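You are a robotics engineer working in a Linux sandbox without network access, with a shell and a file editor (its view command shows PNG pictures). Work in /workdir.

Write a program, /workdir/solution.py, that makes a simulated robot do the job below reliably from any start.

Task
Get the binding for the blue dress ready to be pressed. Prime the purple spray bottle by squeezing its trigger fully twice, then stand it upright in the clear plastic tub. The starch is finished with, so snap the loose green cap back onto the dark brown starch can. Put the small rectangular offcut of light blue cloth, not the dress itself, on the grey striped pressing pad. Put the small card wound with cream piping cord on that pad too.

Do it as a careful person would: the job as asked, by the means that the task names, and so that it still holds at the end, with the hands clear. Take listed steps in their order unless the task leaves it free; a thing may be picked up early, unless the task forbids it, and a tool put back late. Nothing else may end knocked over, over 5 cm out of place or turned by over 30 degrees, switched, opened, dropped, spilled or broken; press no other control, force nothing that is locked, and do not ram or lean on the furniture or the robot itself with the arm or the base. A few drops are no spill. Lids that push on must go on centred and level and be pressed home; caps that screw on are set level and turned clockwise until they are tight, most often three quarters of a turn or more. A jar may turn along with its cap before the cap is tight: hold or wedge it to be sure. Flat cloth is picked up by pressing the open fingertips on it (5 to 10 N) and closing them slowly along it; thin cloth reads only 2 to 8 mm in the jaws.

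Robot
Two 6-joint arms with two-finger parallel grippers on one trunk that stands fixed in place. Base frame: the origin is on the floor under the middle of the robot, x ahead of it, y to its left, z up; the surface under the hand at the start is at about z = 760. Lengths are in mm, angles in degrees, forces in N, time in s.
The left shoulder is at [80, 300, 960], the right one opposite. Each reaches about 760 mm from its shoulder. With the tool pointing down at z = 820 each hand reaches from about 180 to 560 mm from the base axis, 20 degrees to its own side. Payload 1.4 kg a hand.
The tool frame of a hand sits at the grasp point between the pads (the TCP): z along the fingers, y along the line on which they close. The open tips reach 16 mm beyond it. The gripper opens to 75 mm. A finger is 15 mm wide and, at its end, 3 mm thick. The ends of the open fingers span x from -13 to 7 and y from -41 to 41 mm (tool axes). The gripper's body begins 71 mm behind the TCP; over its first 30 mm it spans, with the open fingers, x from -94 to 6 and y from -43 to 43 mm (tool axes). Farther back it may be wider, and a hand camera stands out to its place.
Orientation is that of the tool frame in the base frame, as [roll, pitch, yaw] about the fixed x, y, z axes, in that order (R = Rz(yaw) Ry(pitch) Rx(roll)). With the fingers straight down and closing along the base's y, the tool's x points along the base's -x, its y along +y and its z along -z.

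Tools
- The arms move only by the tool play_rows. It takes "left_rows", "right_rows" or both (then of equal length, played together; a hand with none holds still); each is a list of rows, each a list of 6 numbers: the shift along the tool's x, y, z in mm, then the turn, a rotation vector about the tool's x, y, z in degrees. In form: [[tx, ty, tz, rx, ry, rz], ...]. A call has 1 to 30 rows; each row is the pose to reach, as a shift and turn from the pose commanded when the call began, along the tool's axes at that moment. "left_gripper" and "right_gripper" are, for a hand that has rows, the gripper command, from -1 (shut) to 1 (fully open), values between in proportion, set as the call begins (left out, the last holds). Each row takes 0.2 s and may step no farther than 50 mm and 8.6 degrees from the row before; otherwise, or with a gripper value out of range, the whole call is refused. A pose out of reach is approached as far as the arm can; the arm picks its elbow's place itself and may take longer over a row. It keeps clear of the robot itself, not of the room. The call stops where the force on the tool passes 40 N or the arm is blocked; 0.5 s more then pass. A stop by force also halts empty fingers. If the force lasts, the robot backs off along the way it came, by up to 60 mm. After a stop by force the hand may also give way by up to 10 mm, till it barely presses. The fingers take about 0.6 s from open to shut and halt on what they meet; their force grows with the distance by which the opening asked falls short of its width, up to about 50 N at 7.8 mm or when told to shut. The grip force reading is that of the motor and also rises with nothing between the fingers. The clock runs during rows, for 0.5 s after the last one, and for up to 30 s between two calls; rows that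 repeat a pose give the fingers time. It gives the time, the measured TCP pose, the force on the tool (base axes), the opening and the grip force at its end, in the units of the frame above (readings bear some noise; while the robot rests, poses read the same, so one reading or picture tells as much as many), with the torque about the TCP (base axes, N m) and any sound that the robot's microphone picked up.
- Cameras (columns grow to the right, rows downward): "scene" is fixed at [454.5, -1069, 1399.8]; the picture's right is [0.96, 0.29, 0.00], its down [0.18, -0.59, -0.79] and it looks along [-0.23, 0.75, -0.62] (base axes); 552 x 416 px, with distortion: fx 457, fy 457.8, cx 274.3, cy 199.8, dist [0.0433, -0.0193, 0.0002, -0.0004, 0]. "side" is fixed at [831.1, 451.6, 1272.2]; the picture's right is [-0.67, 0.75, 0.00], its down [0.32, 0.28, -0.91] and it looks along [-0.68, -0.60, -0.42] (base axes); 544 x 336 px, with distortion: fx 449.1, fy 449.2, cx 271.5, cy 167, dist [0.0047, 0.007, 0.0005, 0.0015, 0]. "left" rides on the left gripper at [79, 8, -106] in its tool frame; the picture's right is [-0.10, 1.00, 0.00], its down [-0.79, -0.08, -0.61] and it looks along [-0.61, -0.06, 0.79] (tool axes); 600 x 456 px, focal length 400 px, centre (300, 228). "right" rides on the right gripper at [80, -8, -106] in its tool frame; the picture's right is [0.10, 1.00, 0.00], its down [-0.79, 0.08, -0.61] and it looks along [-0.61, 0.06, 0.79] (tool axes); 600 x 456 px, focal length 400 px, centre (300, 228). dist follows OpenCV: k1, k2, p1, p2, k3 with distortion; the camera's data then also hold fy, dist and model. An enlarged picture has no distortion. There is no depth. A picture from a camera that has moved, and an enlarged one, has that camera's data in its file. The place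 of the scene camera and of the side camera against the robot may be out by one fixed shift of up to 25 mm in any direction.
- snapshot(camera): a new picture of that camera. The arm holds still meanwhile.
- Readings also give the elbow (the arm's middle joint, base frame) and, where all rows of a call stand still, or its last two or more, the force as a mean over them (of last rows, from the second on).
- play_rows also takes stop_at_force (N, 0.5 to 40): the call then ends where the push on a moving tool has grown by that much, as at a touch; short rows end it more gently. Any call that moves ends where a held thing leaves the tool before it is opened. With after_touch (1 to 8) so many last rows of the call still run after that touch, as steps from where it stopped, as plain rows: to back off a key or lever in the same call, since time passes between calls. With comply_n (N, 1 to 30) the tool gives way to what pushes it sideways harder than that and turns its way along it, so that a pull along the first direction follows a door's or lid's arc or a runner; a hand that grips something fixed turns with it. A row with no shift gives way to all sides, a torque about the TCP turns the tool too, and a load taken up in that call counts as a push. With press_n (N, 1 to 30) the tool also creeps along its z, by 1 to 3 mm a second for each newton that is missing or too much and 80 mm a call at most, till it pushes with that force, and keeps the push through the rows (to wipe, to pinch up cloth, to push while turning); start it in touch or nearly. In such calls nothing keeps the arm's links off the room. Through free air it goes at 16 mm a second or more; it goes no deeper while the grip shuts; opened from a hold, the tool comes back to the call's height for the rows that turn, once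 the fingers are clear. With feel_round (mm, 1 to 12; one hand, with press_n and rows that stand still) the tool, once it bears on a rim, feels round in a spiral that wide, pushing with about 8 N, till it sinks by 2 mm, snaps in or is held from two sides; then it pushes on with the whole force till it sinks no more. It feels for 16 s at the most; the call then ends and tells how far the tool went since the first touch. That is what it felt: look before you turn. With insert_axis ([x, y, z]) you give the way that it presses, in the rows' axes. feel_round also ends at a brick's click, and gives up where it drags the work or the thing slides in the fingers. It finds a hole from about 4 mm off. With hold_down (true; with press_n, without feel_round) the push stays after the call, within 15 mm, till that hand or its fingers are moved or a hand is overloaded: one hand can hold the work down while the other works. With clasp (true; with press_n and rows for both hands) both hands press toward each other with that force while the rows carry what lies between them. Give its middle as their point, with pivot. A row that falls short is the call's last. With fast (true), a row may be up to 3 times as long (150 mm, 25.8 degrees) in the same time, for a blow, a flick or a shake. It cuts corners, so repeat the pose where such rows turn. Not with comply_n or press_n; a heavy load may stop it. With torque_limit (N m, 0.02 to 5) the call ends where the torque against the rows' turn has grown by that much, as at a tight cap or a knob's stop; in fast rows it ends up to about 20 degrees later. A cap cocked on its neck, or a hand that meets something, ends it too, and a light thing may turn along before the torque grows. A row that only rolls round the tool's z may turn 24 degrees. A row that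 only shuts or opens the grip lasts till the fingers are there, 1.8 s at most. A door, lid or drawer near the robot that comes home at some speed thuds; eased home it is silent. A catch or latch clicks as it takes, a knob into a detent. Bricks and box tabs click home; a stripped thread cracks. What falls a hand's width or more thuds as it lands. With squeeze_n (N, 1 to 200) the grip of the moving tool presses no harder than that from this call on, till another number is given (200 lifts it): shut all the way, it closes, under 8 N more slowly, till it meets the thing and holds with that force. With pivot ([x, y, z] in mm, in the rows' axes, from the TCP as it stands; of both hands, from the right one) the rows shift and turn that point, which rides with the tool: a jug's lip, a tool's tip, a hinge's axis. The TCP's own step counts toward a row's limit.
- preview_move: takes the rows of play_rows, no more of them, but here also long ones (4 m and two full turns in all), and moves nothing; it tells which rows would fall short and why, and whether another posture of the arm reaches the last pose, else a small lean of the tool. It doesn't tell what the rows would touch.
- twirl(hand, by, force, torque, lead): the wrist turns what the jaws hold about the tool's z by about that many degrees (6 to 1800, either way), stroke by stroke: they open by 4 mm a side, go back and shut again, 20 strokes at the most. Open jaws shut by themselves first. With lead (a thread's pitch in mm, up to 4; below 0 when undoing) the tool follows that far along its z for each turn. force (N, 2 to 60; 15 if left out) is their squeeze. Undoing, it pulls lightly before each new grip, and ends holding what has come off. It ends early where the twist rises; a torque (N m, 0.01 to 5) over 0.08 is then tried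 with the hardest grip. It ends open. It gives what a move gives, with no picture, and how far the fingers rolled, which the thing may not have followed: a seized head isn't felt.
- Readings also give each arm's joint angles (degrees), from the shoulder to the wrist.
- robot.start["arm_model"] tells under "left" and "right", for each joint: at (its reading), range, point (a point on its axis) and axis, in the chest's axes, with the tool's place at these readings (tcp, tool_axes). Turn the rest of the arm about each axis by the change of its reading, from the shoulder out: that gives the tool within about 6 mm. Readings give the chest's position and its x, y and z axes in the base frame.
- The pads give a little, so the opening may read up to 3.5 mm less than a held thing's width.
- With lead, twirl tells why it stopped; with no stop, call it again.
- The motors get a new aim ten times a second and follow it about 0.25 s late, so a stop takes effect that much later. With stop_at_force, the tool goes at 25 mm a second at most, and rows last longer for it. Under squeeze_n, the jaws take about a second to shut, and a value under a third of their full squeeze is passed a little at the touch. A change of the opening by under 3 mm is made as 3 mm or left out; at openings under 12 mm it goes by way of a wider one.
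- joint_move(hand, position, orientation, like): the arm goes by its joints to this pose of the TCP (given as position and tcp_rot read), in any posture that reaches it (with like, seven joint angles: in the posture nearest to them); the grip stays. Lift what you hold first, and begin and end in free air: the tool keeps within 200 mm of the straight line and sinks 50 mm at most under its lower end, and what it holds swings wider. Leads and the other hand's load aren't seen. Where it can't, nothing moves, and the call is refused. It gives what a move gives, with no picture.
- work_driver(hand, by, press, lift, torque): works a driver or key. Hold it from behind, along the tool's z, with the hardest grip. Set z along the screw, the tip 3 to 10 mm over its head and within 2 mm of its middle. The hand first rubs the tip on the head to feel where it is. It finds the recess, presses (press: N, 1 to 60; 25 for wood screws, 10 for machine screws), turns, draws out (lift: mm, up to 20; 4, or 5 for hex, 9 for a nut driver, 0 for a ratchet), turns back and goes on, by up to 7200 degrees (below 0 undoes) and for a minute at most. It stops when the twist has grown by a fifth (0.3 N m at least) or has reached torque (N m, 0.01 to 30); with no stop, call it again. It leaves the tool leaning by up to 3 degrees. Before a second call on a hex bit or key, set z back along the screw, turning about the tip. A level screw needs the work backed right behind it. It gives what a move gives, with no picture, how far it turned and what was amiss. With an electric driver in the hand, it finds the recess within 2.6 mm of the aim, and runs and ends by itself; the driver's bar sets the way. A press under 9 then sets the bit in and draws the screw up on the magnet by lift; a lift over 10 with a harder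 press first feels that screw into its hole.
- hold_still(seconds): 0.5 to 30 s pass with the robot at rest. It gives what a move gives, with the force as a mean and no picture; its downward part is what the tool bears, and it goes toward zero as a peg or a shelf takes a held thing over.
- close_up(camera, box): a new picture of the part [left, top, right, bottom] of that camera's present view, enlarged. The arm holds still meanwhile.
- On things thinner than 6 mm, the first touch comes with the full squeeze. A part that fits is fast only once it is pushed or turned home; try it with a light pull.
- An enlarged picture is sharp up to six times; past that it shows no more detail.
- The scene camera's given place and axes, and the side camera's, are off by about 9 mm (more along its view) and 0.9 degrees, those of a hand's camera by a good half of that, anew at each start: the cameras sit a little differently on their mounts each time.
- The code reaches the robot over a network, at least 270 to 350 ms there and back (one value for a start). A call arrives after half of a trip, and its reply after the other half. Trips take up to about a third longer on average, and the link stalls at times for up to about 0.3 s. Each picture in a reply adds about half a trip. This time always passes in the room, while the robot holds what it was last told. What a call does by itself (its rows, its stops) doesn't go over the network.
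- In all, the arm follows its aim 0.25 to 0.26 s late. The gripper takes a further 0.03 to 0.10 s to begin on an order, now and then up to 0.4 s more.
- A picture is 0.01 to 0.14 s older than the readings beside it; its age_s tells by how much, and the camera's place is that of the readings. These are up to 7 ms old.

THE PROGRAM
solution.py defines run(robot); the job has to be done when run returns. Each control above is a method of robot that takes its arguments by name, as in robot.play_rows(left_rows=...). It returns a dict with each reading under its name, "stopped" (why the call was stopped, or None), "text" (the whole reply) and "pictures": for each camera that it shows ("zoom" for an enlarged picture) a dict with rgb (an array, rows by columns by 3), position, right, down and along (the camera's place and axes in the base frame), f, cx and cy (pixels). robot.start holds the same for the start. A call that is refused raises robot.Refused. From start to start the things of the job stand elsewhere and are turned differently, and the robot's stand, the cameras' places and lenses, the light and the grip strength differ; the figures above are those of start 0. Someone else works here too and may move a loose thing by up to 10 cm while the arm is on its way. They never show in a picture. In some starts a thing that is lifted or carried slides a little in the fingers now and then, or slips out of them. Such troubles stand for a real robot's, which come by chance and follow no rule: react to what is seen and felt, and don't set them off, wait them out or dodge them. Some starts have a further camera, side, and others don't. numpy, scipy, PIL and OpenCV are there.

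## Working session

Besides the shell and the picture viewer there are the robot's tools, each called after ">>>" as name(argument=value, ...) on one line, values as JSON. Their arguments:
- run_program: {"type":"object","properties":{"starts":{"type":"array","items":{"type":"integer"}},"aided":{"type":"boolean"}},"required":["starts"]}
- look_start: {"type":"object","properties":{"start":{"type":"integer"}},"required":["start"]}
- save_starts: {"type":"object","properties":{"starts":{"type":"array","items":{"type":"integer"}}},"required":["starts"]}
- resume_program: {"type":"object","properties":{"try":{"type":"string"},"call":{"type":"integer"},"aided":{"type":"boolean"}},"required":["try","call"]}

Start 0 reads:
clock: 0.0
left_position: [305.3, 300.4, 1018.5]
left_tcp_rot: [179.7, 0.0, 179.6]
left_contact_force: [0.2, 0.1, -0.2]
left_torque: [0.01, 0.0, -0.01]
left_grip_width: 75.0
left_grip_force: 0.1
left_joint angles: [0.2, 4.3, 0.0, 91.3, 84.4, 90.3, -0.2]
left_elbow: [100.0, 299.9, 1223.0]
right_position: [272.2, -285.8, 1018.5]
right_tcp_rot: [179.5, 0.5, -179.8]
right_contact_force: [0.4, 0.0, 0.2]
right_torque: [0.01, 0.0, 0.0]
right_grip_width: 75.0
right_grip_force: 0.0
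right_joint angles: [2.9, -3.4, 0.0, 99.0, 83.8, 89.5, 2.7]
right_elbow: [65.0, -300.0, 1224.1]
chest position: [-0.0, 0.1, 960.0]
chest axes: [[1.0, 0.0002, 0.0], [-0.0002, 1.0, 0.0], [0.0, 0.0, 1.0]]
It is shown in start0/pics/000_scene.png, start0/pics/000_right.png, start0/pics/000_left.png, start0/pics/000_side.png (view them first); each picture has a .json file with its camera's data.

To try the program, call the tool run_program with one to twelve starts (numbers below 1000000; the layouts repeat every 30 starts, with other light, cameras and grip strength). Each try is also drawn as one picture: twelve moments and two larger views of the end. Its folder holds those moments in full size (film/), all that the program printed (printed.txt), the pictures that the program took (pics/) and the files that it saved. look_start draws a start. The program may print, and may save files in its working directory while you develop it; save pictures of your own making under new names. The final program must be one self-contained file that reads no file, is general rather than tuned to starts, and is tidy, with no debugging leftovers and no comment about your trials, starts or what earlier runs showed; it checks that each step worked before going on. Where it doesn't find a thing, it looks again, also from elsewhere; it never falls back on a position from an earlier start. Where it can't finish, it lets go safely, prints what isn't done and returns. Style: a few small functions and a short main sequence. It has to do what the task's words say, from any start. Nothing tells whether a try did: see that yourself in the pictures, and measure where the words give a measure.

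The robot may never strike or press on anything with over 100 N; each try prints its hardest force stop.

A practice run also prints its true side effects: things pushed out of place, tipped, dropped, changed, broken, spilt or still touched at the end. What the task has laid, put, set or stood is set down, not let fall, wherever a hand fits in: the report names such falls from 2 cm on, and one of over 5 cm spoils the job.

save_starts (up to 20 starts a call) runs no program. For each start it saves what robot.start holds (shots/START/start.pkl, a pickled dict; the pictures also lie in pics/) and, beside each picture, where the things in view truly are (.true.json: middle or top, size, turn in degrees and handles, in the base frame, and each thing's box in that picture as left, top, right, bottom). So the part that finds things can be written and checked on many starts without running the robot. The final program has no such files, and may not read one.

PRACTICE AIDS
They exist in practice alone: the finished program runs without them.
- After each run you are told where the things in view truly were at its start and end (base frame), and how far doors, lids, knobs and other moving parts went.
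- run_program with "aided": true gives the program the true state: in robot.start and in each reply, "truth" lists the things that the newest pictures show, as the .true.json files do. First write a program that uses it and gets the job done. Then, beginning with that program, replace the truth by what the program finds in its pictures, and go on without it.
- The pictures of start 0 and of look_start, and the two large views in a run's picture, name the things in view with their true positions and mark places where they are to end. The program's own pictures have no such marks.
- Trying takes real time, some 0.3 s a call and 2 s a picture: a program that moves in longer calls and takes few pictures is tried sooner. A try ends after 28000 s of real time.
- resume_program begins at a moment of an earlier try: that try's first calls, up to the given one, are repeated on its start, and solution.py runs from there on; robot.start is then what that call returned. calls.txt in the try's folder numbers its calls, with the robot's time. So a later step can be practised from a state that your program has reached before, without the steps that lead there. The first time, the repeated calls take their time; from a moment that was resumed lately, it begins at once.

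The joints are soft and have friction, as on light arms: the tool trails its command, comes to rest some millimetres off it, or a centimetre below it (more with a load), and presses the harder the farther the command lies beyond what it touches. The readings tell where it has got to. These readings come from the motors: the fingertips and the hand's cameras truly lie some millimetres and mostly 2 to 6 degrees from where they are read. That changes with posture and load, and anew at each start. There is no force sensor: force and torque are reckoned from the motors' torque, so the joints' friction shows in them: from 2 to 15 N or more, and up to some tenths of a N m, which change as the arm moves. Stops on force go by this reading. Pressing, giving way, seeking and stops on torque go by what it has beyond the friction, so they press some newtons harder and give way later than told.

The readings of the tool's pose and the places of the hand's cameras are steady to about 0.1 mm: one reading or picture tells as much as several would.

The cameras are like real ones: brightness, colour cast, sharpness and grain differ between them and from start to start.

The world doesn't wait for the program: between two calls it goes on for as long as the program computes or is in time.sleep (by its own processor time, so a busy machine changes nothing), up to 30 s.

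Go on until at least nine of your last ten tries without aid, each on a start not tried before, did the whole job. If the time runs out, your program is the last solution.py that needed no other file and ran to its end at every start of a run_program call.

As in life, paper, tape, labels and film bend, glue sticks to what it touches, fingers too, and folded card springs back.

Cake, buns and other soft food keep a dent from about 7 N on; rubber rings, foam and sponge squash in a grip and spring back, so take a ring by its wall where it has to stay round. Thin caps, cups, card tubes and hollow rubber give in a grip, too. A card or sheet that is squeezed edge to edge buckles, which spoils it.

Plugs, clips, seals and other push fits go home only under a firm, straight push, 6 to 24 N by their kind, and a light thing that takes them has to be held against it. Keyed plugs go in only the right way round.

```bash
cd /workdir; ls -laR . | head -50; cat start0/pics/*.json; nproc; python3 -c "import sys; print(sys.version)"; pip list 2>/dev/null
```

```text
.:
total 16
drwxr-xr-x  4 agent agent 4096 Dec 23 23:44 .
drwxr-xr-x 22 root  root  4096 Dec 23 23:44 ..
drwxr-xr-x  2 agent agent 4096 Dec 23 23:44 pics
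drwxr-xr-x  3 agent agent 4096 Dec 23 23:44 start0

./pics:
total 8
drwxr-xr-x 2 agent agent 4096 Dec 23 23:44 .
drwxr-xr-x 4 agent agent 4096 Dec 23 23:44 ..

./start0:
total 12
drwxr-xr-x 3 agent agent 4096 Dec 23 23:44 .
drwxr-xr-x 4 agent agent 4096 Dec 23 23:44 ..
drwxr-xr-x 2 agent agent 4096 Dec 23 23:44 pics

./start0/pics:
total 1344
drwxr-xr-x 2 agent agent   4096 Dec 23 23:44 .
drwxr-xr-x 3 agent agent   4096 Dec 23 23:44 ..
-rw-r--r-- 1 agent agent    197 Jan  1  1970 000_left.json
-rw-r--r-- 1 agent agent 329717 Jan  1  1970 000_left.png
-rw-r--r-- 1 agent agent    197 Jan  1  1970 000_right.json
-rw-r--r-- 1 agent agent 401330 Jan  1  1970 000_right.png
-rw-r--r-- 1 agent agent    275 Jan  1  1970 000_scene.json
-rw-r--r-- 1 agent agent 358425 Jan  1  1970 000_scene.png
-rw-r--r-- 1 agent agent    272 Jan  1  1970 000_side.json
-rw-r--r-- 1 agent agent 256974 Jan  1  1970 000_side.png
{"position": [226.8, 307.8, 1125.1], "right": [0.1038, 0.9946, 0.0051], "down": [0.7867, -0.0853, 0.6114], "along": [0.6085, -0.0595, -0.7913], "f": 399.9, "cx": 300.0, "cy": 228.0, "age_s": 0.068}{"position": [192.2, -295.0, 1124.1], "right": [-0.1013, 0.9948, 0.0076], "down": [0.7811, 0.0748, 0.6199], "along": [0.6161, 0.0687, -0.7846], "f": 399.9, "cx": 300.0, "cy": 228.0, "age_s": 0.084}{"position": [454.5, -1069.0, 1399.8], "right": [0.9565, 0.2918, 0.0], "down": [0.1804, -0.5913, -0.786], "along": [-0.2293, 0.7518, -0.6182], "f": 457.0, "cx": 274.3, "cy": 199.8, "fy": 457.8, "dist": [0.0433, -0.0193, 0.0002, -0.0004, 0], "model": "radial", "age_s": 0.087}{"position": [831.1, 451.6, 1272.2], "right": [-0.6666, 0.7454, 0.0], "down": [0.3159, 0.2825, -0.9058], "along": [-0.6751, -0.6038, -0.4238], "f": 449.1, "cx": 271.5, "cy": 167.0, "fy": 449.2, "dist": [0.0047, 0.007, 0.0005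, 0.0015, 0], "model": "radial", "age_s": 0.075}2
3.13.15 (main, Aug  5 2026, 12:25:43) [GCC 15.3.0]
```

View /workdir/start0/pics/000_scene.png

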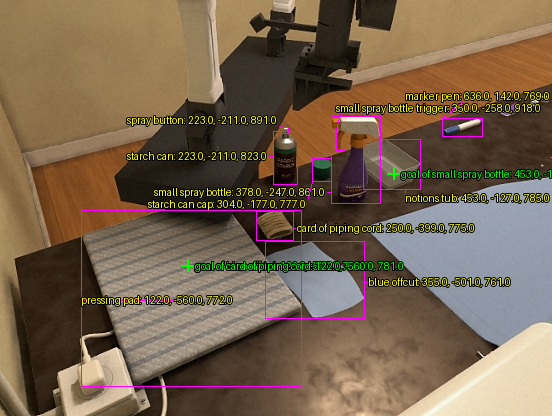

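View /workdir/start0/pics/000_right.png

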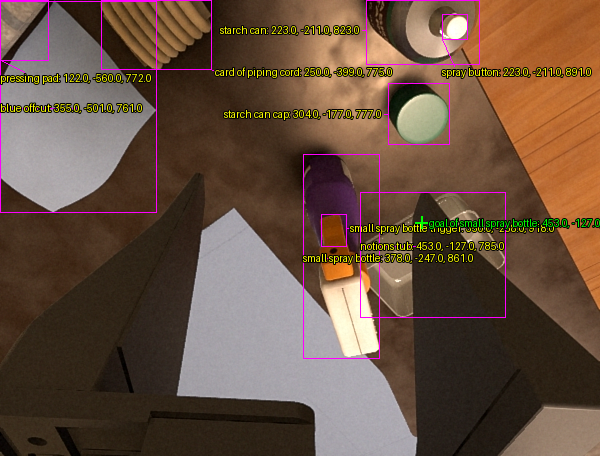

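View /workdir/start0/pics/000_left.png

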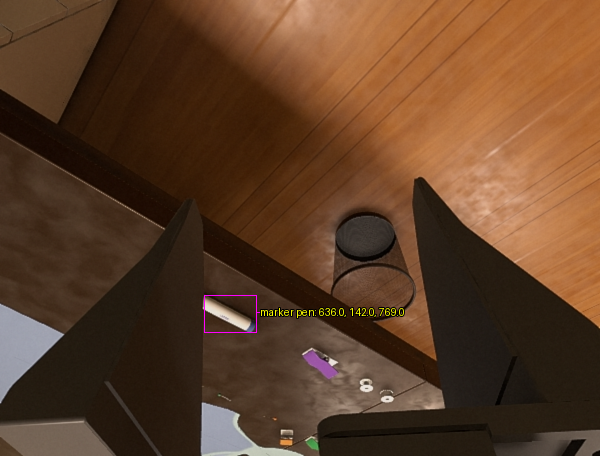

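View /workdir/start0/pics/000_side.png

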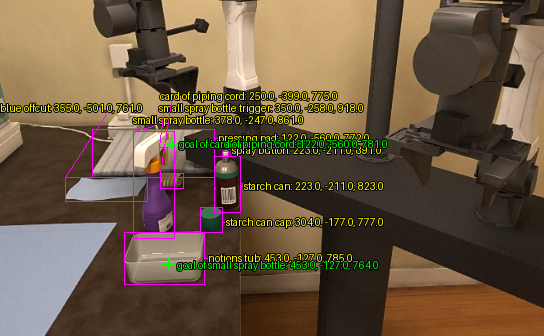

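>>> save_starts(starts=[0,1,2,3,4,5,6,7,8,9,10,11,12,13,14,15,16,17,18,19])

```text
shots/0: start.pkl, pics/000_scene.true.json, pics/000_right.true.json, pics/000_left.true.json, pics/000_side.true.json
shots/1: start.pkl, pics/000_scene.true.json, pics/000_right.true.json, pics/000_left.true.json, pics/000_side.true.json
shots/2: start.pkl, pics/000_scene.true.json, pics/000_right.true.json, pics/000_left.true.json, pics/000_side.true.json
shots/3: start.pkl, pics/000_scene.true.json, pics/000_right.true.json, pics/000_left.true.json, pics/000_side.true.json
shots/4: start.pkl, pics/000_scene.true.json, pics/000_right.true.json, pics/000_left.true.json, pics/000_side.true.json
shots/5: start.pkl, pics/000_scene.true.json, pics/000_right.true.json, pics/000_left.true.json, pics/000_side.true.json
shots/6: start.pkl, pics/000_scene.true.json, pics/000_right.true.json, pics/000_left.true.json, pics/000_side.true.json
shots/7: start.pkl, pics/000_scene.true.json, pics/000_right.true.json, pics/000_left.true.json, pics/000_side.true.json
shots/8: start.pkl, pics/000_scene.true.json, pics/000_right.true.json, pics/000_left.true.json, pics/000_side.true.json
shots/9: start.pkl, pics/000_scene.true.json, pics/000_right.true.json, pics/000_left.true.json, pics/000_side.true.json
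shots/10: start.pkl, pics/000_scene.true.json, pics/000_right.true.json, pics/000_left.true.json, pics/000_side.true.json
shots/11: start.pkl, pics/000_scene.true.json, pics/000_right.true.json, pics/000_left.true.json, pics/000_side.true.json
shots/12: start.pkl, pics/000_scene.true.json, pics/000_right.true.json, pics/000_left.true.json, pics/000_side.true.json
shots/13: start.pkl, pics/000_scene.true.json, pics/000_right.true.json, pics/000_left.true.json, pics/000_side.true.json
shots/14: start.pkl, pics/000_scene.true.json, pics/000_right.true.json, pics/000_left.true.json, pics/000_side.true.json
shots/15: start.pkl, pics/000_scene.true.json, pics/000_right.true.json, pics/000_left.true.json, pics/000_side.true.json
shots/16: start.pkl, pics/000_scene.true.json, pics/000_right.true.json, pics/000_left.true.json, pics/000_side.true.json
shots/17: start.pkl, pics/000_scene.true.json, pics/000_right.true.json, pics/000_left.true.json, pics/000_side.true.json
shots/18: start.pkl, pics/000_scene.true.json, pics/000_right.true.json, pics/000_left.true.json, pics/000_side.true.json
shots/19: start.pkl, pics/000_scene.true.json, pics/000_right.true.json, pics/000_left.true.json, pics/000_side.true.json
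```

>>> save_starts(starts=[20,21,22,23,24,25,26,27,28,29,30,31,32,33,34,35,36,37,38,39])

```text
shots/20: start.pkl, pics/000_scene.true.json, pics/000_right.true.json, pics/000_left.true.json, pics/000_side.true.json
shots/21: start.pkl, pics/000_scene.true.json, pics/000_right.true.json, pics/000_left.true.json, pics/000_side.true.json
shots/22: start.pkl, pics/000_scene.true.json, pics/000_right.true.json, pics/000_left.true.json, pics/000_side.true.json
shots/23: start.pkl, pics/000_scene.true.json, pics/000_right.true.json, pics/000_left.true.json, pics/000_side.true.json
shots/24: start.pkl, pics/000_scene.true.json, pics/000_right.true.json, pics/000_left.true.json, pics/000_side.true.json
shots/25: start.pkl, pics/000_scene.true.json, pics/000_right.true.json, pics/000_left.true.json, pics/000_side.true.json
shots/26: start.pkl, pics/000_scene.true.json, pics/000_right.true.json, pics/000_left.true.json, pics/000_side.true.json
shots/27: start.pkl, pics/000_scene.true.json, pics/000_right.true.json, pics/000_left.true.json, pics/000_side.true.json
shots/28: start.pkl, pics/000_scene.true.json, pics/000_right.true.json, pics/000_left.true.json, pics/000_side.true.json
shots/29: start.pkl, pics/000_scene.true.json, pics/000_right.true.json, pics/000_left.true.json, pics/000_side.true.json
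shots/30: start.pkl, pics/000_scene.true.json, pics/000_right.true.json, pics/000_left.true.json, pics/000_side.true.json
shots/31: start.pkl, pics/000_scene.true.json, pics/000_right.true.json, pics/000_left.true.json, pics/000_side.true.json
shots/32: start.pkl, pics/000_scene.true.json, pics/000_right.true.json, pics/000_left.true.json, pics/000_side.true.json
shots/33: start.pkl, pics/000_scene.true.json, pics/000_right.true.json, pics/000_left.true.json, pics/000_side.true.json
shots/34: start.pkl, pics/000_scene.true.json, pics/000_right.true.json, pics/000_left.true.json, pics/000_side.true.json
shots/35: start.pkl, pics/000_scene.true.json, pics/000_right.true.json, pics/000_left.true.json, pics/000_side.true.json
shots/36: start.pkl, pics/000_scene.true.json, pics/000_right.true.json, pics/000_left.true.json, pics/000_side.true.json
shots/37: start.pkl, pics/000_scene.true.json, pics/000_right.true.json, pics/000_left.true.json, pics/000_side.true.json
shots/38: start.pkl, pics/000_scene.true.json, pics/000_right.true.json, pics/000_left.true.json, pics/000_side.true.json
shots/39: start.pkl, pics/000_scene.true.json, pics/000_right.true.json, pics/000_left.true.json, pics/000_side.true.json
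```

```bash
cd /workdir; mkdir -p dev view; cat > dev/common.py <<'E'
import json,pickle,glob,numpy as np,cv2
def load(s):
    return pickle.load(open(f'/workdir/shots/{s}/start.pkl','rb'))
def truth(s):
    T={}
    for f in glob.glob(f'/workdir/shots/{s}/pics/*.true.json'):
        for t in json.load(open(f))['things']:
            n=t['name']+('_top' if 'top' in t else '')
            T[n]=t
    return T
def sheet(ims,cols,w,h,labels=None):
    rows=(len(ims)+cols-1)//cols
    S=np.zeros((rows*h,cols*w,3),np.uint8)
    for i,im in enumerate(ims):
        k=min(w/im.shape[1],h/im.shape[0])
        r=cv2.resize(im,None,fx=k,fy=k,interpolation=cv2.INTER_AREA if k<1 else cv2.INTER_CUBIC)[:h,:w].copy()
        if labels: cv2.putText(r,str(labels[i]),(3,16),0,0.55,(255,255,0),2)
        S[i//cols*h:i//cols*h+r.shape[0],i%cols*w:i%cols*w+r.shape[1]]=r
    return S
def save(n,im): cv2.imwrite(f'/workdir/view/{n}',im[...,::-1])
E
cd dev; python3 -c "
from common import *
for s in range(40):
    T=truth(s); d=load(s)
    print(s, list(d['pictures']), d['pictures']['scene']['position'], d['pictures']['side']['position'] if 'side' in d['pictures'] else None, d['left_position'], d['right_position'])
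    for n in ['small spray bottle','notions tub','starch can','starch can cap','card of piping cord','pressing pad','blue offcut']:
        t=T.get(n)
        print('    ',n, t and (t['centre'],t.get('size'),t.get('yaw'),t.get('tilt'),t.get('foot_top_z'),t.get('top_z')))
    print('     others',[ (n,T[n].get('centre')) for n in T if n not in ['small spray bottle','notions tub','starch can','starch can cap','card of piping cord','pressing pad','blue offcut','small spray bottle trigger','notions tub_top','pressing pad_top','spray button']])
" > ../view/list.txt; head -110 ../view/list.txt
python3 -c "
from common import *
for k in range(3):
    r=range(k*12,k*12+12)
    save(f'scene{k}.png',sheet([load(s)['pictures']['scene']['rgb'] for s in r],4,500,380,list(r)))
"
```

```text
0 ['scene', 'right', 'left', 'side'] [  454.5 -1069.   1399.8] [ 831.1  451.6 1272.2] [305.3, 300.4, 1018.5] [272.2, -285.8, 1018.5]
     small spray bottle ([378.0, -247.0, 861.0], [98.0, 47.0, 202.0], 22.0, 0, [760.0, 962.0], None)
     notions tub ([453.0, -127.0, 785.0], [130.0, 90.0, 50.0], -45.0, 0, [760.0, 810.0], None)
     starch can ([223.0, -211.0, 823.0], [52.0, 52.0, 126.0], 21.0, 0, [760.0, 886.0], None)
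     starch can cap ([304.0, -177.0, 777.0], [45.0, 45.0, 34.0], -135.0, 0, [760.0, 794.0], None)
     card of piping cord ([250.0, -399.0, 775.0], [70.0, 60.0, 30.0], 129.0, 0, [760.0, 790.0], None)
     pressing pad ([122.0, -560.0, 772.0], [360.0, 290.0, 18.0], -45.0, 1, [760.0, 785.0], None)
     blue offcut ([355.0, -501.0, 761.0], None, None, None, None, 767.0)
     others [('marker pen', [636.0, 142.0, 769.0])]
1 ['scene', 'right', 'left', 'side'] [ 617.2 -242.2 1771.2] [  18.8  772.5 1065.4] [327.4, 219.3, 997.2] [264.2, -68.9, 1024.4]
     small spray bottle ([435.0, 185.0, 861.0], [98.0, 47.0, 202.0], -178.0, 0, [760.0, 962.0], None)
     notions tub ([410.0, 280.0, 785.0], [130.0, 90.0, 50.0], 0.0, 0, [760.0, 810.0], None)
     starch can ([337.0, 21.0, 823.0], [52.0, 52.0, 126.0], 2.0, 0, [760.0, 886.0], None)
     starch can cap ([340.0, 140.0, 777.0], [45.0, 45.0, 34.0], -90.0, 0, [760.0, 794.0], None)
     card of piping cord ([441.0, 55.0, 775.0], [70.0, 60.0, 30.0], 168.0, 0, [760.0, 790.0], None)
     pressing pad ([483.0, -260.0, 772.0], [360.0, 290.0, 18.0], 0.0, 1, [760.0, 785.0], None)
     blue offcut ([605.0, -54.0, 761.0], None, None, None, None, 767.0)
     others [('marker pen', [350.0, 600.0, 769.0])]
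2 ['scene', 'right', 'left', 'side'] [ 928.3 -225.  1659.4] [1007.2  510.4 1248. ] [258.0, 93.6, 1025.3] [288.5, -168.2, 997.0]
     small spray bottle ([512.0, 42.0, 861.0], [98.0, 47.0, 202.0], -124.0, 0, [760.0, 962.0], None)
     notions tub ([460.0, 230.0, 785.0], [130.0, 90.0, 50.0], 0.0, 0, [760.0, 810.0], None)
     starch can ([398.0, 1.0, 823.0], [52.0, 52.0, 126.0], 113.0, 0, [760.0, 886.0], None)
     starch can cap ([390.0, 90.0, 777.0], [45.0, 45.0, 34.0], -90.0, 0, [760.0, 794.0], None)
     card of piping cord ([447.0, -89.0, 775.0], [70.0, 60.0, 30.0], -95.0, 0, [760.0, 790.0], None)
     pressing pad ([533.0, -310.0, 772.0], [360.0, 290.0, 18.0], 0.0, 1, [760.0, 785.0], None)
     blue offcut ([655.0, -104.0, 761.0], None, None, None, None, 767.0)
     others []
3 ['scene', 'right', 'left', 'side'] [ 681.2  610.1 1367.9] [ 226.1 1089.9 1349.1] [309.4, 125.2, 997.8] [246.0, -116.4, 1032.1]
     small spray bottle ([395.0, 80.0, 861.0], [98.0, 47.0, 202.0], -165.0, 0, [760.0, 962.0], None)
     notions tub ([360.0, 230.0, 785.0], [130.0, 90.0, 50.0], 0.0, 0, [760.0, 810.0], None)
     starch can ([264.0, -100.0, 823.0], [52.0, 52.0, 126.0], -30.0, 0, [760.0, 886.0], None)
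     starch can cap ([290.0, 90.0, 777.0], [45.0, 45.0, 34.0], -90.0, 0, [760.0, 794.0], None)
     card of piping cord ([424.0, -101.0, 775.0], [70.0, 60.0, 30.0], -110.0, 0, [760.0, 790.0], None)
     pressing pad ([433.0, -310.0, 772.0], [360.0, 290.0, 18.0], 0.0, 1, [760.0, 785.0], None)
     blue offcut ([555.0, -104.0, 761.0], None, None, None, None, 767.0)
     others []
4 ['scene', 'right', 'left', 'side'] [ 753.5  490.5 1649.7] [1015.4 1091.6 1181.9] [272.4, 446.7, 994.5] [296.0, -151.7, 997.0]
     small spray bottle ([427.0, 38.0, 861.0], [98.0, 47.0, 202.0], -36.0, 0, [760.0, 962.0], None)
     notions tub ([360.0, 230.0, 785.0], [130.0, 90.0, 50.0], 0.0, 0, [760.0, 810.0], None)
     starch can ([262.0, -78.0, 823.0], [52.0, 52.0, 126.0], -158.0, 0, [760.0, 886.0], None)
     starch can cap ([290.0, 90.0, 777.0], [45.0, 45.0, 34.0], -90.0, 0, [760.0, 794.0], None)
     card of piping cord ([428.0, -68.0, 775.0], [70.0, 60.0, 30.0], 110.0, 0, [760.0, 790.0], None)
     pressing pad ([433.0, -310.0, 772.0], [360.0, 290.0, 18.0], 0.0, 1, [760.0, 785.0], None)
     blue offcut ([555.0, -104.0, 761.0], None, None, None, None, 767.0)
     others [('marker pen', [300.0, 550.0, 769.0]), ('purple clip jaw', [300.0, 748.0, 772.0]), ('fabric clip', [300.0, 747.0, 764.0]), ('sewing pin', [510.0, 715.0, 761.0])]
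5 ['scene', 'right', 'left', 'side'] [ 271.   316.1 1848.7] [1039.6  621.7 1228.4] [280.1, 437.5, 1021.9] [244.9, -117.0, 1033.5]
     small spray bottle ([496.0, 36.0, 861.0], [98.0, 47.0, 202.0], -109.0, 0, [760.0, 962.0], None)
     notions tub ([410.0, 180.0, 785.0], [130.0, 90.0, 50.0], 0.0, 0, [760.0, 810.0], None)
     starch can ([333.0, -41.0, 823.0], [52.0, 52.0, 126.0], 111.0, 0, [760.0, 886.0], None)
     starch can cap ([340.0, 40.0, 777.0], [45.0, 45.0, 34.0], -90.0, 0, [760.0, 794.0], None)
     card of piping cord ([482.0, -161.0, 775.0], [70.0, 60.0, 30.0], -10.0, 0, [760.0, 790.0], None)
     pressing pad ([483.0, -360.0, 772.0], [360.0, 290.0, 18.0], 0.0, 1, [760.0, 785.0], None)
     blue offcut ([605.0, -154.0, 761.0], None, None, None, None, 767.0)
     others [('marker pen', [350.0, 500.0, 769.0]), ('purple clip jaw', [350.0, 698.0, 772.0]), ('fabric clip', [350.0, 697.0, 764.0])]
6 ['scene', 'right', 'left', 'side'] [ 684.9  609.8 1356.3] [-107.7  971.4 1186.9] [264.2, 72.7, 997.6] [320.4, -229.3, 997.6]
     small spray bottle ([509.0, -27.0, 861.0], [98.0, 47.0, 202.0], 178.0, 0, [760.0, 962.0], None)
     notions tub ([460.0, 180.0, 785.0], [130.0, 90.0, 50.0], 0.0, 0, [760.0, 810.0], None)
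     starch can ([365.0, -46.0, 823.0], [52.0, 52.0, 126.0], -129.0, 0, [760.0, 886.0], None)
     starch can cap ([390.0, 40.0, 777.0], [45.0, 45.0, 34.0], -90.0, 0, [760.0, 794.0], None)
     card of piping cord ([494.0, -134.0, 775.0], [70.0, 60.0, 30.0], 104.0, 0, [760.0, 790.0], None)
     pressing pad ([533.0, -360.0, 772.0], [360.0, 290.0, 18.0], 0.0, 1, [760.0, 785.0], None)
     blue offcut ([655.0, -154.0, 761.0], None, None, None, None, 767.0)
     others []
7 ['scene', 'right', 'left', 'side'] [ 563.  -275.3 1835.9] [1056.5  639.4 1206.5] [258.5, 464.3, 1016.6] [302.8, -136.6, 996.7]
     small spray bottle ([459.0, 131.0, 861.0], [98.0, 47.0, 202.0], -170.0, 0, [760.0, 962.0], None)
     notions tub ([410.0, 230.0, 785.0], [130.0, 90.0, 50.0], 0.0, 0, [760.0, 810.0], None)
     starch can ([379.0, 8.0, 823.0], [52.0, 52.0, 126.0], 128.0, 0, [760.0, 886.0], None)
     starch can cap ([340.0, 90.0, 777.0], [45.0, 45.0, 34.0], -90.0, 0, [760.0, 794.0], None)
     card of piping cord ([423.0, -109.0, 775.0], [70.0, 60.0, 30.0], -6.0, 0, [760.0, 790.0], None)
     pressing pad ([483.0, -310.0, 772.0], [360.0, 290.0, 18.0], 0.0, 1, [760.0, 785.0], None)
     blue offcut ([605.0, -104.0, 761.0], None, None, None, None, 767.0)
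     others [('marker pen', [350.0, 550.0, 769.0]), ('purple clip jaw', [350.0, 748.0, 772.0]), ('fabric clip', [350.0, 747.0, 764.0])]
8 ['scene', 'right', 'left', 'side'] [ 794.6  471.3 1649.9] [1002.1  687.6 1128.7] [260.4, 466.8, 996.4] [258.7, -90.4, 1022.0]
     small spray bottle ([394.0, 113.0, 861.0], [98.0, 47.0, 202.0], -168.0, 0, [760.0, 962.0], None)
     notions tub ([360.0, 230.0, 785.0], [130.0, 90.0, 50.0], 0.0, 0, [760.0, 810.0], None)
     starch can ([444.0, 18.0, 823.0], [52.0, 52.0, 126.0], -41.0, 0, [760.0, 886.0], None)
     starch can cap ([290.0, 90.0, 777.0], [45.0, 45.0, 34.0], -90.0, 0, [760.0, 794.0], None)
     card of piping cord ([364.0, -102.0, 775.0], [70.0, 60.0, 30.0], -161.0, 0, [760.0, 790.0], None)
     pressing pad ([433.0, -310.0, 772.0], [360.0, 290.0, 18.0], 0.0, 1, [760.0, 785.0], None)
     blue offcut ([555.0, -104.0, 761.0], None, None, None, None, 767.0)
     others [('marker pen', [300.0, 550.0, 769.0]), ('purple clip jaw', [300.0, 748.0, 772.0]), ('fabric clip', [300.0, 747.0, 764.0])]
9 ['scene', 'right', 'left', 'side'] [ 424.5 -276.5 1799.8] [ 920.5  616.6 1283.7] [291.8, 158.7, 997.1] [306.4, -130.8, 997.6]
     small spray bottle ([512.0, 62.0, 861.0], [98.0, 47.0, 202.0], 142.0, 0, [760.0, 962.0], None)
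     notions tub ([460.0, 280.0, 785.0], [130.0, 90.0, 50.0], 0.0, 0, [760.0, 810.0], None)
     starch can ([383.0, 58.0, 823.0], [52.0, 52.0, 126.0], -88.0, 0, [760.0, 886.0], None)
     starch can cap ([390.0, 140.0, 777.0], [45.0, 45.0, 34.0], -90.0, 0, [760.0, 794.0], None)
     card of piping cord ([450.0, -50.0, 775.0], [70.0, 60.0, 30.0], 11.0, 0, [760.0, 790.0], None)
     pressing pad ([533.0, -260.0, 772.0], [360.0, 290.0, 18.0], 0.0, 1, [760.0, 785.0], None)
     blue offcut ([655.0, -54.0, 761.0], None, None, None, None, 767.0)
     others []
10 ['scene', 'right', 'left', 'side'] [ 605.6 -275.7 1824.6] [ 984.8  696.6 1257.6] [256.1, 467.4, 1022.3] [257.7, -91.5, 997.0]
     small spray bottle ([439.0, 103.0, 861.0], [98.0, 47.0, 202.0], 163.0, 0, [760.0, 962.0], None)
     notions tub ([410.0, 230.0, 785.0], [130.0, 90.0, 50.0], 0.0, 0, [760.0, 810.0], None)
     starch can ([409.0, 16.0, 823.0], [52.0, 52.0, 126.0], -53.0, 0, [760.0, 886.0], None)
     starch can cap ([340.0, 90.0, 777.0], [45.0, 45.0, 34.0], -90.0, 0, [760.0, 794.0], None)
     card of piping cord ([495.0, -19.0, 775.0], [70.0, 60.0, 30.0], 102.0, 0, [760.0, 790.0], None)
     pressing pad ([483.0, -310.0, 772.0], [360.0, 290.0, 18.0], 0.0, 1, [760.0, 785.0], None)
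     blue offcut ([605.0, -104.0, 761.0], None, None, None, None, 767.0)
     others [('marker pen', [350.0, 550.0, 769.0]), ('purple clip jaw', [350.0, 748.0, 772.0])]
11 ['scene', 'right', 'left', 'side'] [1086.   267.8 1444.9] [-125.1 1078.3 1143. ] [311.9, 117.3, 997.8] [258.0, -87.1, 997.7]
     small spray bottle ([530.0, 55.0, 861.0], [98.0, 47.0, 202.0], 86.0, 0, [760.0, 962.0], None)
     notions tub ([460.0, 280.0, 785.0], [130.0, 90.0, 50.0], 0.0, 0, [760.0, 810.0], None)
     starch can ([357.0, -1.0, 823.0], [52.0, 52.0, 126.0], 131.0, 0, [760.0, 886.0], None)
     starch can cap ([390.0, 140.0, 777.0], [45.0, 45.0, 34.0], -90.0, 0, [760.0, 794.0], None)
     card of piping cord ([524.0, -58.0, 775.0], [70.0, 60.0, 30.0], -86.0, 0, [760.0, 790.0], None)
     pressing pad ([533.0, -260.0, 772.0], [360.0, 290.0, 18.0], 0.0, 1, [760.0, 785.0], None)
     blue offcut ([655.0, -54.0, 761.0], None, None, None, None, 767.0)
     others []
12 ['scene', 'right', 'left', 'side'] [ 942.   481.4 1564.8] [ 734.4  871.7 1184.5] [269.3, 458.3, 995.9] [301.7, -140.1, 997.2]
     small spray bottle ([468.0, 119.0, 861.0], [98.0, 47.0, 202.0], -22.0, 0, [760.0, 962.0], None)
```

View /workdir/view/scene0.png

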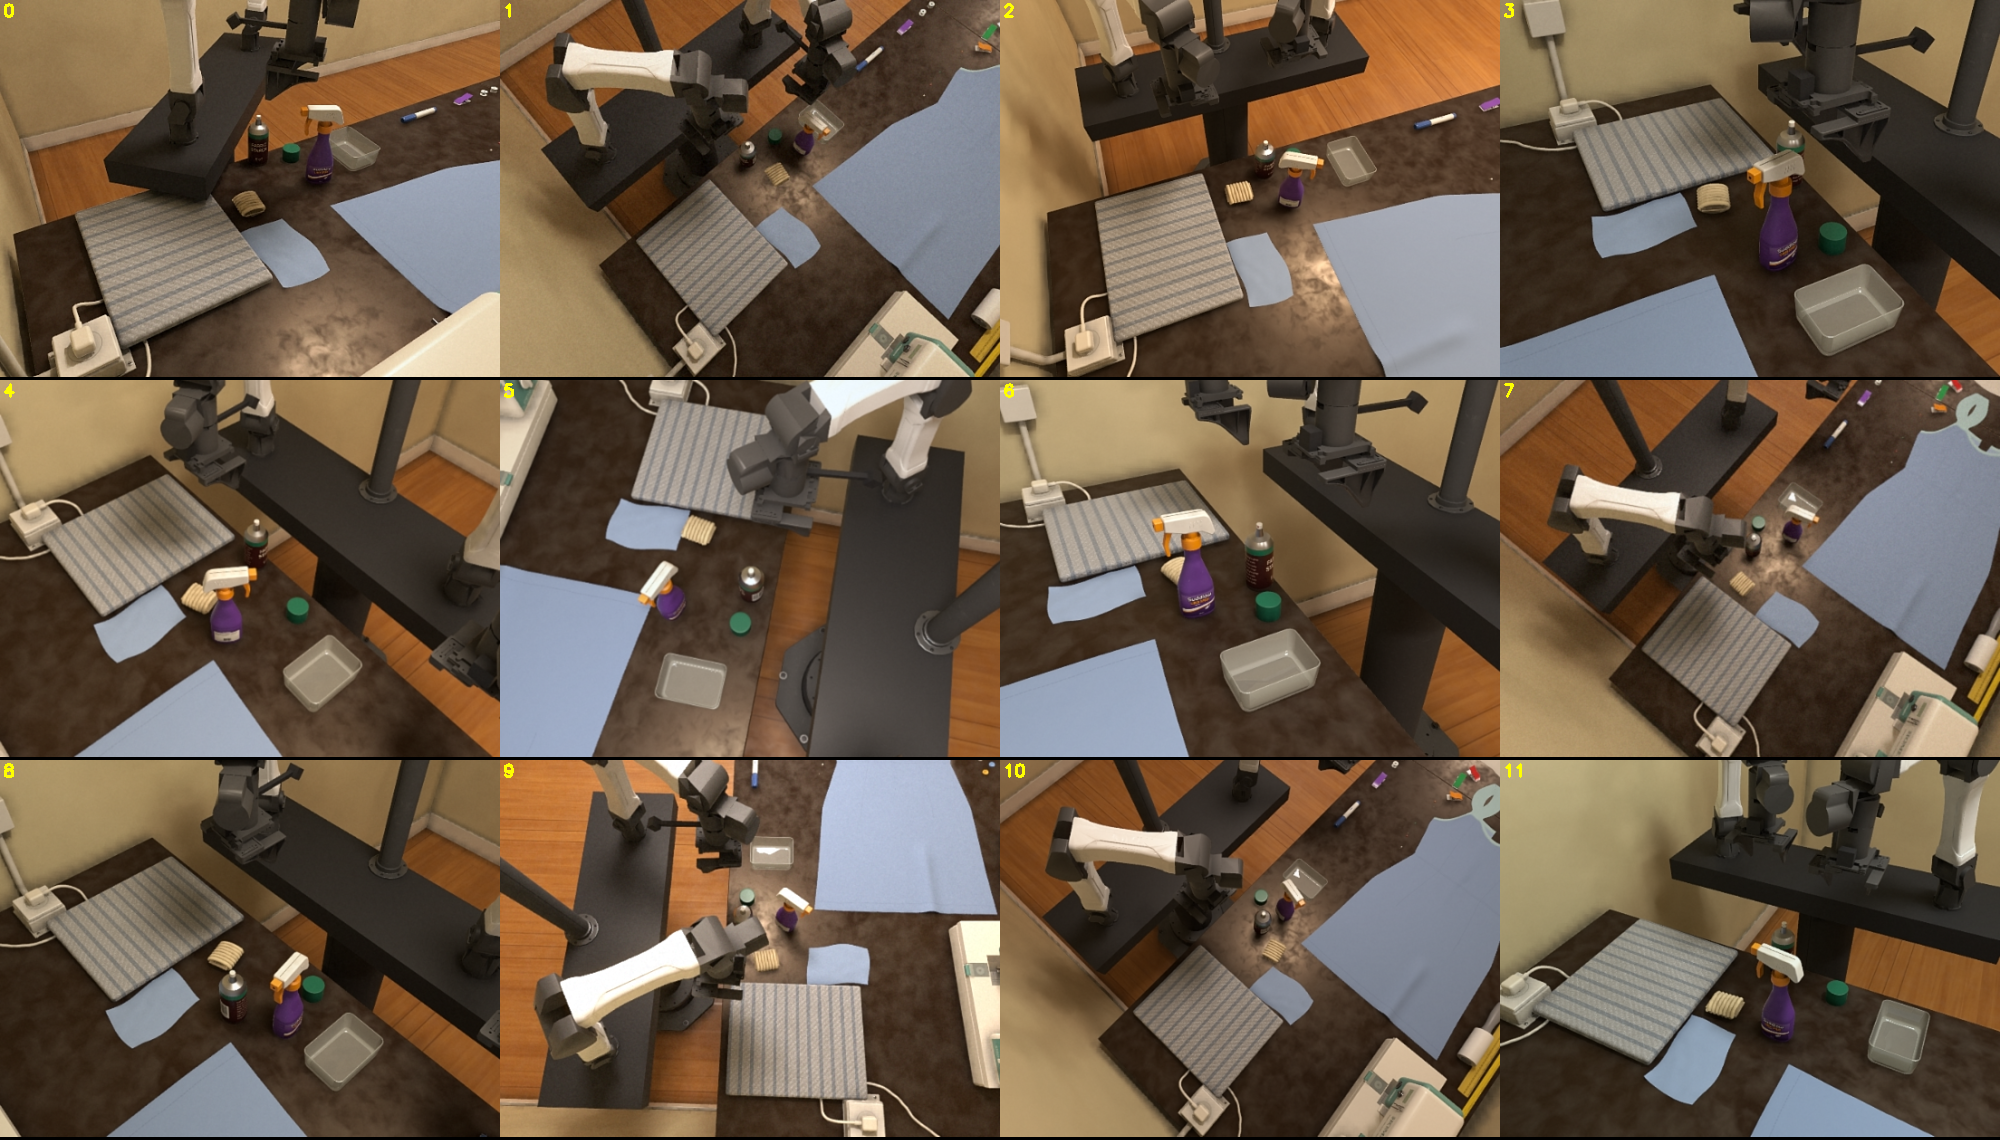

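```bash
cd /workdir/dev; python3 -c "
from common import *
for s in range(40):
    T=truth(s); d=load(s)
    o=f'{s:2d} '
    for n in ['small spray bottle','notions tub','starch can','starch can cap','card of piping cord','pressing pad','blue offcut']:
        t=T.get(n)
        o+=' |%s'%n.split()[-1][:3]+(' %4d %4d %4s'%(t['centre'][0],t['centre'][1],int(t.get('yaw',0))) if t else ' none')
    print(o, T['starch can']['foot_top_z'], d['left_position'][:2],d['right_position'][:2], d['pictures']['left']['rgb'].shape, d['pictures']['left']['f'])
"
```

```text
 0  |bot  378 -247   22 |tub  453 -127  -45 |can  223 -211   21 |cap  304 -177 -135 |cor  250 -399  129 |pad  122 -560  -45 |off  355 -501    0 [760.0, 886.0] [305.3, 300.4] [272.2, -285.8] (456, 600, 3) 399.9
 1  |bot  435  185 -178 |tub  410  280    0 |can  337   21    2 |cap  340  140  -90 |cor  441   55  168 |pad  483 -260    0 |off  605  -54    0 [760.0, 886.0] [327.4, 219.3] [264.2, -68.9] (456, 600, 3) 399.9
 2  |bot  512   42 -124 |tub  460  230    0 |can  398    1  113 |cap  390   90  -90 |cor  447  -89  -95 |pad  533 -310    0 |off  655 -104    0 [760.0, 886.0] [258.0, 93.6] [288.5, -168.2] (456, 600, 3) 399.9
 3  |bot  395   80 -165 |tub  360  230    0 |can  264 -100  -30 |cap  290   90  -90 |cor  424 -101 -110 |pad  433 -310    0 |off  555 -104    0 [760.0, 886.0] [309.4, 125.2] [246.0, -116.4] (456, 600, 3) 399.9
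 4  |bot  427   38  -36 |tub  360  230    0 |can  262  -78 -158 |cap  290   90  -90 |cor  428  -68  110 |pad  433 -310    0 |off  555 -104    0 [760.0, 886.0] [272.4, 446.7] [296.0, -151.7] (456, 600, 3) 399.9
 5  |bot  496   36 -109 |tub  410  180    0 |can  333  -41  111 |cap  340   40  -90 |cor  482 -161  -10 |pad  483 -360    0 |off  605 -154    0 [760.0, 886.0] [280.1, 437.5] [244.9, -117.0] (456, 600, 3) 399.9
 6  |bot  509  -27  178 |tub  460  180    0 |can  365  -46 -129 |cap  390   40  -90 |cor  494 -134  104 |pad  533 -360    0 |off  655 -154    0 [760.0, 886.0] [264.2, 72.7] [320.4, -229.3] (456, 600, 3) 399.9
 7  |bot  459  131 -170 |tub  410  230    0 |can  379    8  128 |cap  340   90  -90 |cor  423 -109   -6 |pad  483 -310    0 |off  605 -104    0 [760.0, 886.0] [258.5, 464.3] [302.8, -136.6] (456, 600, 3) 399.9
 8  |bot  394  113 -168 |tub  360  230    0 |can  444   18  -41 |cap  290   90  -90 |cor  364 -102 -161 |pad  433 -310    0 |off  555 -104    0 [760.0, 886.0] [260.4, 466.8] [258.7, -90.4] (456, 600, 3) 399.9
 9  |bot  512   62  142 |tub  460  280    0 |can  383   58  -88 |cap  390  140  -90 |cor  450  -50   11 |pad  533 -260    0 |off  655  -54    0 [760.0, 886.0] [291.8, 158.7] [306.4, -130.8] (456, 600, 3) 399.9
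10  |bot  439  103  163 |tub  410  230    0 |can  409   16  -53 |cap  340   90  -90 |cor  495  -19  102 |pad  483 -310    0 |off  605 -104    0 [760.0, 886.0] [256.1, 467.4] [257.7, -91.5] (456, 600, 3) 399.9
11  |bot  530   55   86 |tub  460  280    0 |can  357   -1  131 |cap  390  140  -90 |cor  524  -58  -86 |pad  533 -260    0 |off  655  -54    0 [760.0, 886.0] [311.9, 117.3] [258.0, -87.1] (456, 600, 3) 399.9
12  |bot  468  119  -22 |tub  410  230    0 |can  367 -119   11 |cap  340   90  -90 |cor  473  -36   14 |pad  483 -310    0 |off  605 -104    0 [760.0, 886.0] [269.3, 458.3] [301.7, -140.1] (456, 600, 3) 399.9
13  |bot  477  -59   91 |tub  460  180    0 |can  391  -41  152 |cap  390   40  -90 |cor  389 -147  -72 |pad  533 -360    0 |off  655 -154    0 [760.0, 886.0] [266.0, 65.6] [324.2, -225.1] (456, 600, 3) 399.9
14  |bot  489  164    8 |tub  460  280    0 |can  379   53  131 |cap  390  140  -90 |cor  476   55 -148 |pad  533 -260    0 |off  655  -54    0 [760.0, 886.0] [320.4, 230.7] [265.9, -56.0] (456, 600, 3) 399.9
15  |bot  441  177 -178 |tub  410  280    0 |can  387   38  127 |cap  340  140  -90 |cor  498  -34 -110 |pad  483 -260    0 |off  604  -53    0 [760.0, 886.0] [241.5, 486.8] [267.0, -58.8] (456, 600, 3) 399.9
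16  |bot  455  171    0 |tub  410  280    0 |can  438   59  177 |cap  340  140  -90 |cor  339  -22  175 |pad  483 -260    0 |off  605  -54    0 [760.0, 886.0] [327.6, 218.0] [263.1, -80.1] (456, 600, 3) 399.9
17  |bot  478  163  -10 |tub  460  280    0 |can  449   59   50 |cap  390  140  -90 |cor  527  -36  -14 |pad  533 -260    0 |off  655  -54    0 [760.0, 886.0] [322.2, 229.1] [267.8, -55.1] (456, 600, 3) 399.9
18  |bot  533   96   50 |tub  460  230    0 |can  374   -1  -66 |cap  390   90  -90 |cor  492 -108   20 |pad  533 -310    0 |off  655 -104    0 [760.0, 886.0] [263.1, 462.5] [258.0, -91.6] (456, 600, 3) 399.9
19  |bot  481   66  -11 |tub  410  180    0 |can  320  -58   25 |cap  340   40  -90 |cor  451  -99    0 |pad  483 -360    0 |off  605 -154    0 [760.0, 886.0] [276.5, 441.5] [296.6, -150.6] (456, 600, 3) 399.9
20  |bot  495   55   99 |tub  460  280    0 |can  415   44   71 |cap  390  140  -90 |cor  422  -61   91 |pad  533 -260    0 |off  655  -54    0 [760.0, 886.0] [298.3, 149.3] [302.7, -141.8] (456, 600, 3) 399.9
21  |bot  467   72   23 |tub  410  180    0 |can  453  -63  145 |cap  340   40  -90 |cor  341  -81  125 |pad  483 -360    0 |off  605 -154    0 [760.0, 886.0] [274.3, 444.3] [297.1, -160.8] (456, 600, 3) 399.9
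22  |bot  457  150  135 |tub  410  280    0 |can  379    3  -96 |cap  340  140  -90 |cor  461  -30   97 |pad  483 -260    0 |off  605  -54    0 [760.0, 886.0] [246.1, 482.8] [263.7, -65.4] (456, 600, 3) 399.9
23  |bot  460   84  -89 |tub  360  230    0 |can  364   22  105 |cap  290   90  -90 |cor  438 -114 -168 |pad  433 -310    0 |off  556 -103    0 [760.0, 886.0] [261.9, 461.1] [310.5, -116.6] (456, 600, 3) 399.9
24  |bot  481  104  -43 |tub  410  280    0 |can  461    1   -1 |cap  340  140  -90 |cor  311  -29 -110 |pad  483 -260    0 |off  605  -54    0 [760.0, 886.0] [292.0, 159.2] [265.7, -68.8] (456, 600, 3) 399.9
25  |bot  475   49   86 |tub  410  180    0 |can  387  -53  -55 |cap  340   40  -90 |cor  499 -145   82 |pad  483 -360    0 |off  602 -155    0 [760.0, 886.0] [277.2, 440.2] [289.9, -164.5] (456, 600, 3) 399.9
26  |bot  461  -63  114 |tub  410  180    0 |can  303  -69  104 |cap  340   40  -90 |cor  410 -180  -90 |pad  483 -360    0 |off  605 -154    0 [760.0, 886.0] [268.2, 56.2] [281.7, -177.7] (456, 600, 3) 399.9
27  |bot  511   36   -5 |tub  460  230    0 |can  394  -53  -91 |cap  390   90  -90 |cor  486  -34  180 |pad  533 -310    0 |off  655 -104    0 [760.0, 886.0] [267.5, 454.2] [291.4, -161.5] (456, 600, 3) 399.9
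28  |bot  471  132  -18 |tub  410  280    0 |can  305   54   17 |cap  340  140  -90 |cor  453  -58   95 |pad  483 -260    0 |off  605  -54    0 [760.0, 886.0] [244.8, 484.0] [265.3, -59.6] (456, 600, 3) 399.9
29  |bot  424   37   27 |tub  360  230    0 |can  281  -98 -162 |cap  290   90  -90 |cor  420  -99  141 |pad  433 -310    0 |off  555 -104    0 [760.0, 886.0] [274.7, 443.6] [250.3, -111.0] (456, 600, 3) 399.9
30  |bot  378 -247   22 |tub  453 -127  -45 |can  223 -211   21 |cap  304 -177 -135 |cor  250 -399  129 |pad  122 -560  -45 |off  355 -501    0 [760.0, 886.0] [305.5, 298.0] [303.3, -444.6] (456, 600, 3) 399.9
31  |bot  435  185 -178 |tub  410  280    0 |can  337   21    2 |cap  340  140  -90 |cor  441   55  168 |pad  483 -260    0 |off  605  -54    0 [760.0, 886.0] [236.4, 490.5] [264.1, -63.5] (456, 600, 3) 399.9
32  |bot  512   42 -124 |tub  460  230    0 |can  398    1  113 |cap  390   90  -90 |cor  447  -89  -95 |pad  533 -310    0 |off  655 -104    0 [760.0, 886.0] [306.9, 128.7] [290.8, -161.8] (456, 600, 3) 399.9
33  |bot  395   80 -165 |tub  360  230    0 |can  264 -100  -30 |cap  290   90  -90 |cor  424 -101 -110 |pad  433 -310    0 |off  555 -104    0 [760.0, 886.0] [274.6, 450.4] [304.4, -137.8] (456, 600, 3) 399.9
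34  |bot  427   38  -36 |tub  360  230    0 |can  262  -78 -158 |cap  290   90  -90 |cor  428  -68  110 |pad  433 -310    0 |off  555 -104    0 [760.0, 886.0] [272.4, 447.1] [293.3, -156.8] (456, 600, 3) 399.9
35  |bot  496   36 -109 |tub  410  180    0 |can  333  -41  111 |cap  340   40  -90 |cor  482 -161  -10 |pad  483 -360    0 |off  605 -154    0 [760.0, 886.0] [257.2, 91.0] [296.1, -150.7] (456, 600, 3) 399.9
36  |bot  509  -27  178 |tub  460  180    0 |can  365  -46 -129 |cap  390   40  -90 |cor  494 -134  104 |pad  533 -360    0 |off  655 -154    0 [760.0, 886.0] [265.4, 68.9] [327.6, -218.6] (456, 600, 3) 399.9
37  |bot  459  131 -170 |tub  410  230    0 |can  379    8  128 |cap  340   90  -90 |cor  423 -109   -6 |pad  483 -310    0 |off  605 -104    0 [760.0, 886.0] [293.7, 158.3] [297.6, -148.5] (456, 600, 3) 399.9
38  |bot  394  113 -168 |tub  360  230    0 |can  444   18  -41 |cap  290   90  -90 |cor  364 -102 -161 |pad  433 -310    0 |off  555 -104    0 [760.0, 886.0] [260.7, 467.1] [305.2, -138.3] (456, 600, 3) 399.9
39  |bot  512   62  142 |tub  460  280    0 |can  383   58  -88 |cap  390  140  -90 |cor  450  -50   11 |pad  533 -260    0 |off  655  -54    0 [760.0, 886.0] [304.9, 132.6] [304.8, -131.2] (456, 600, 3) 399.9
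```

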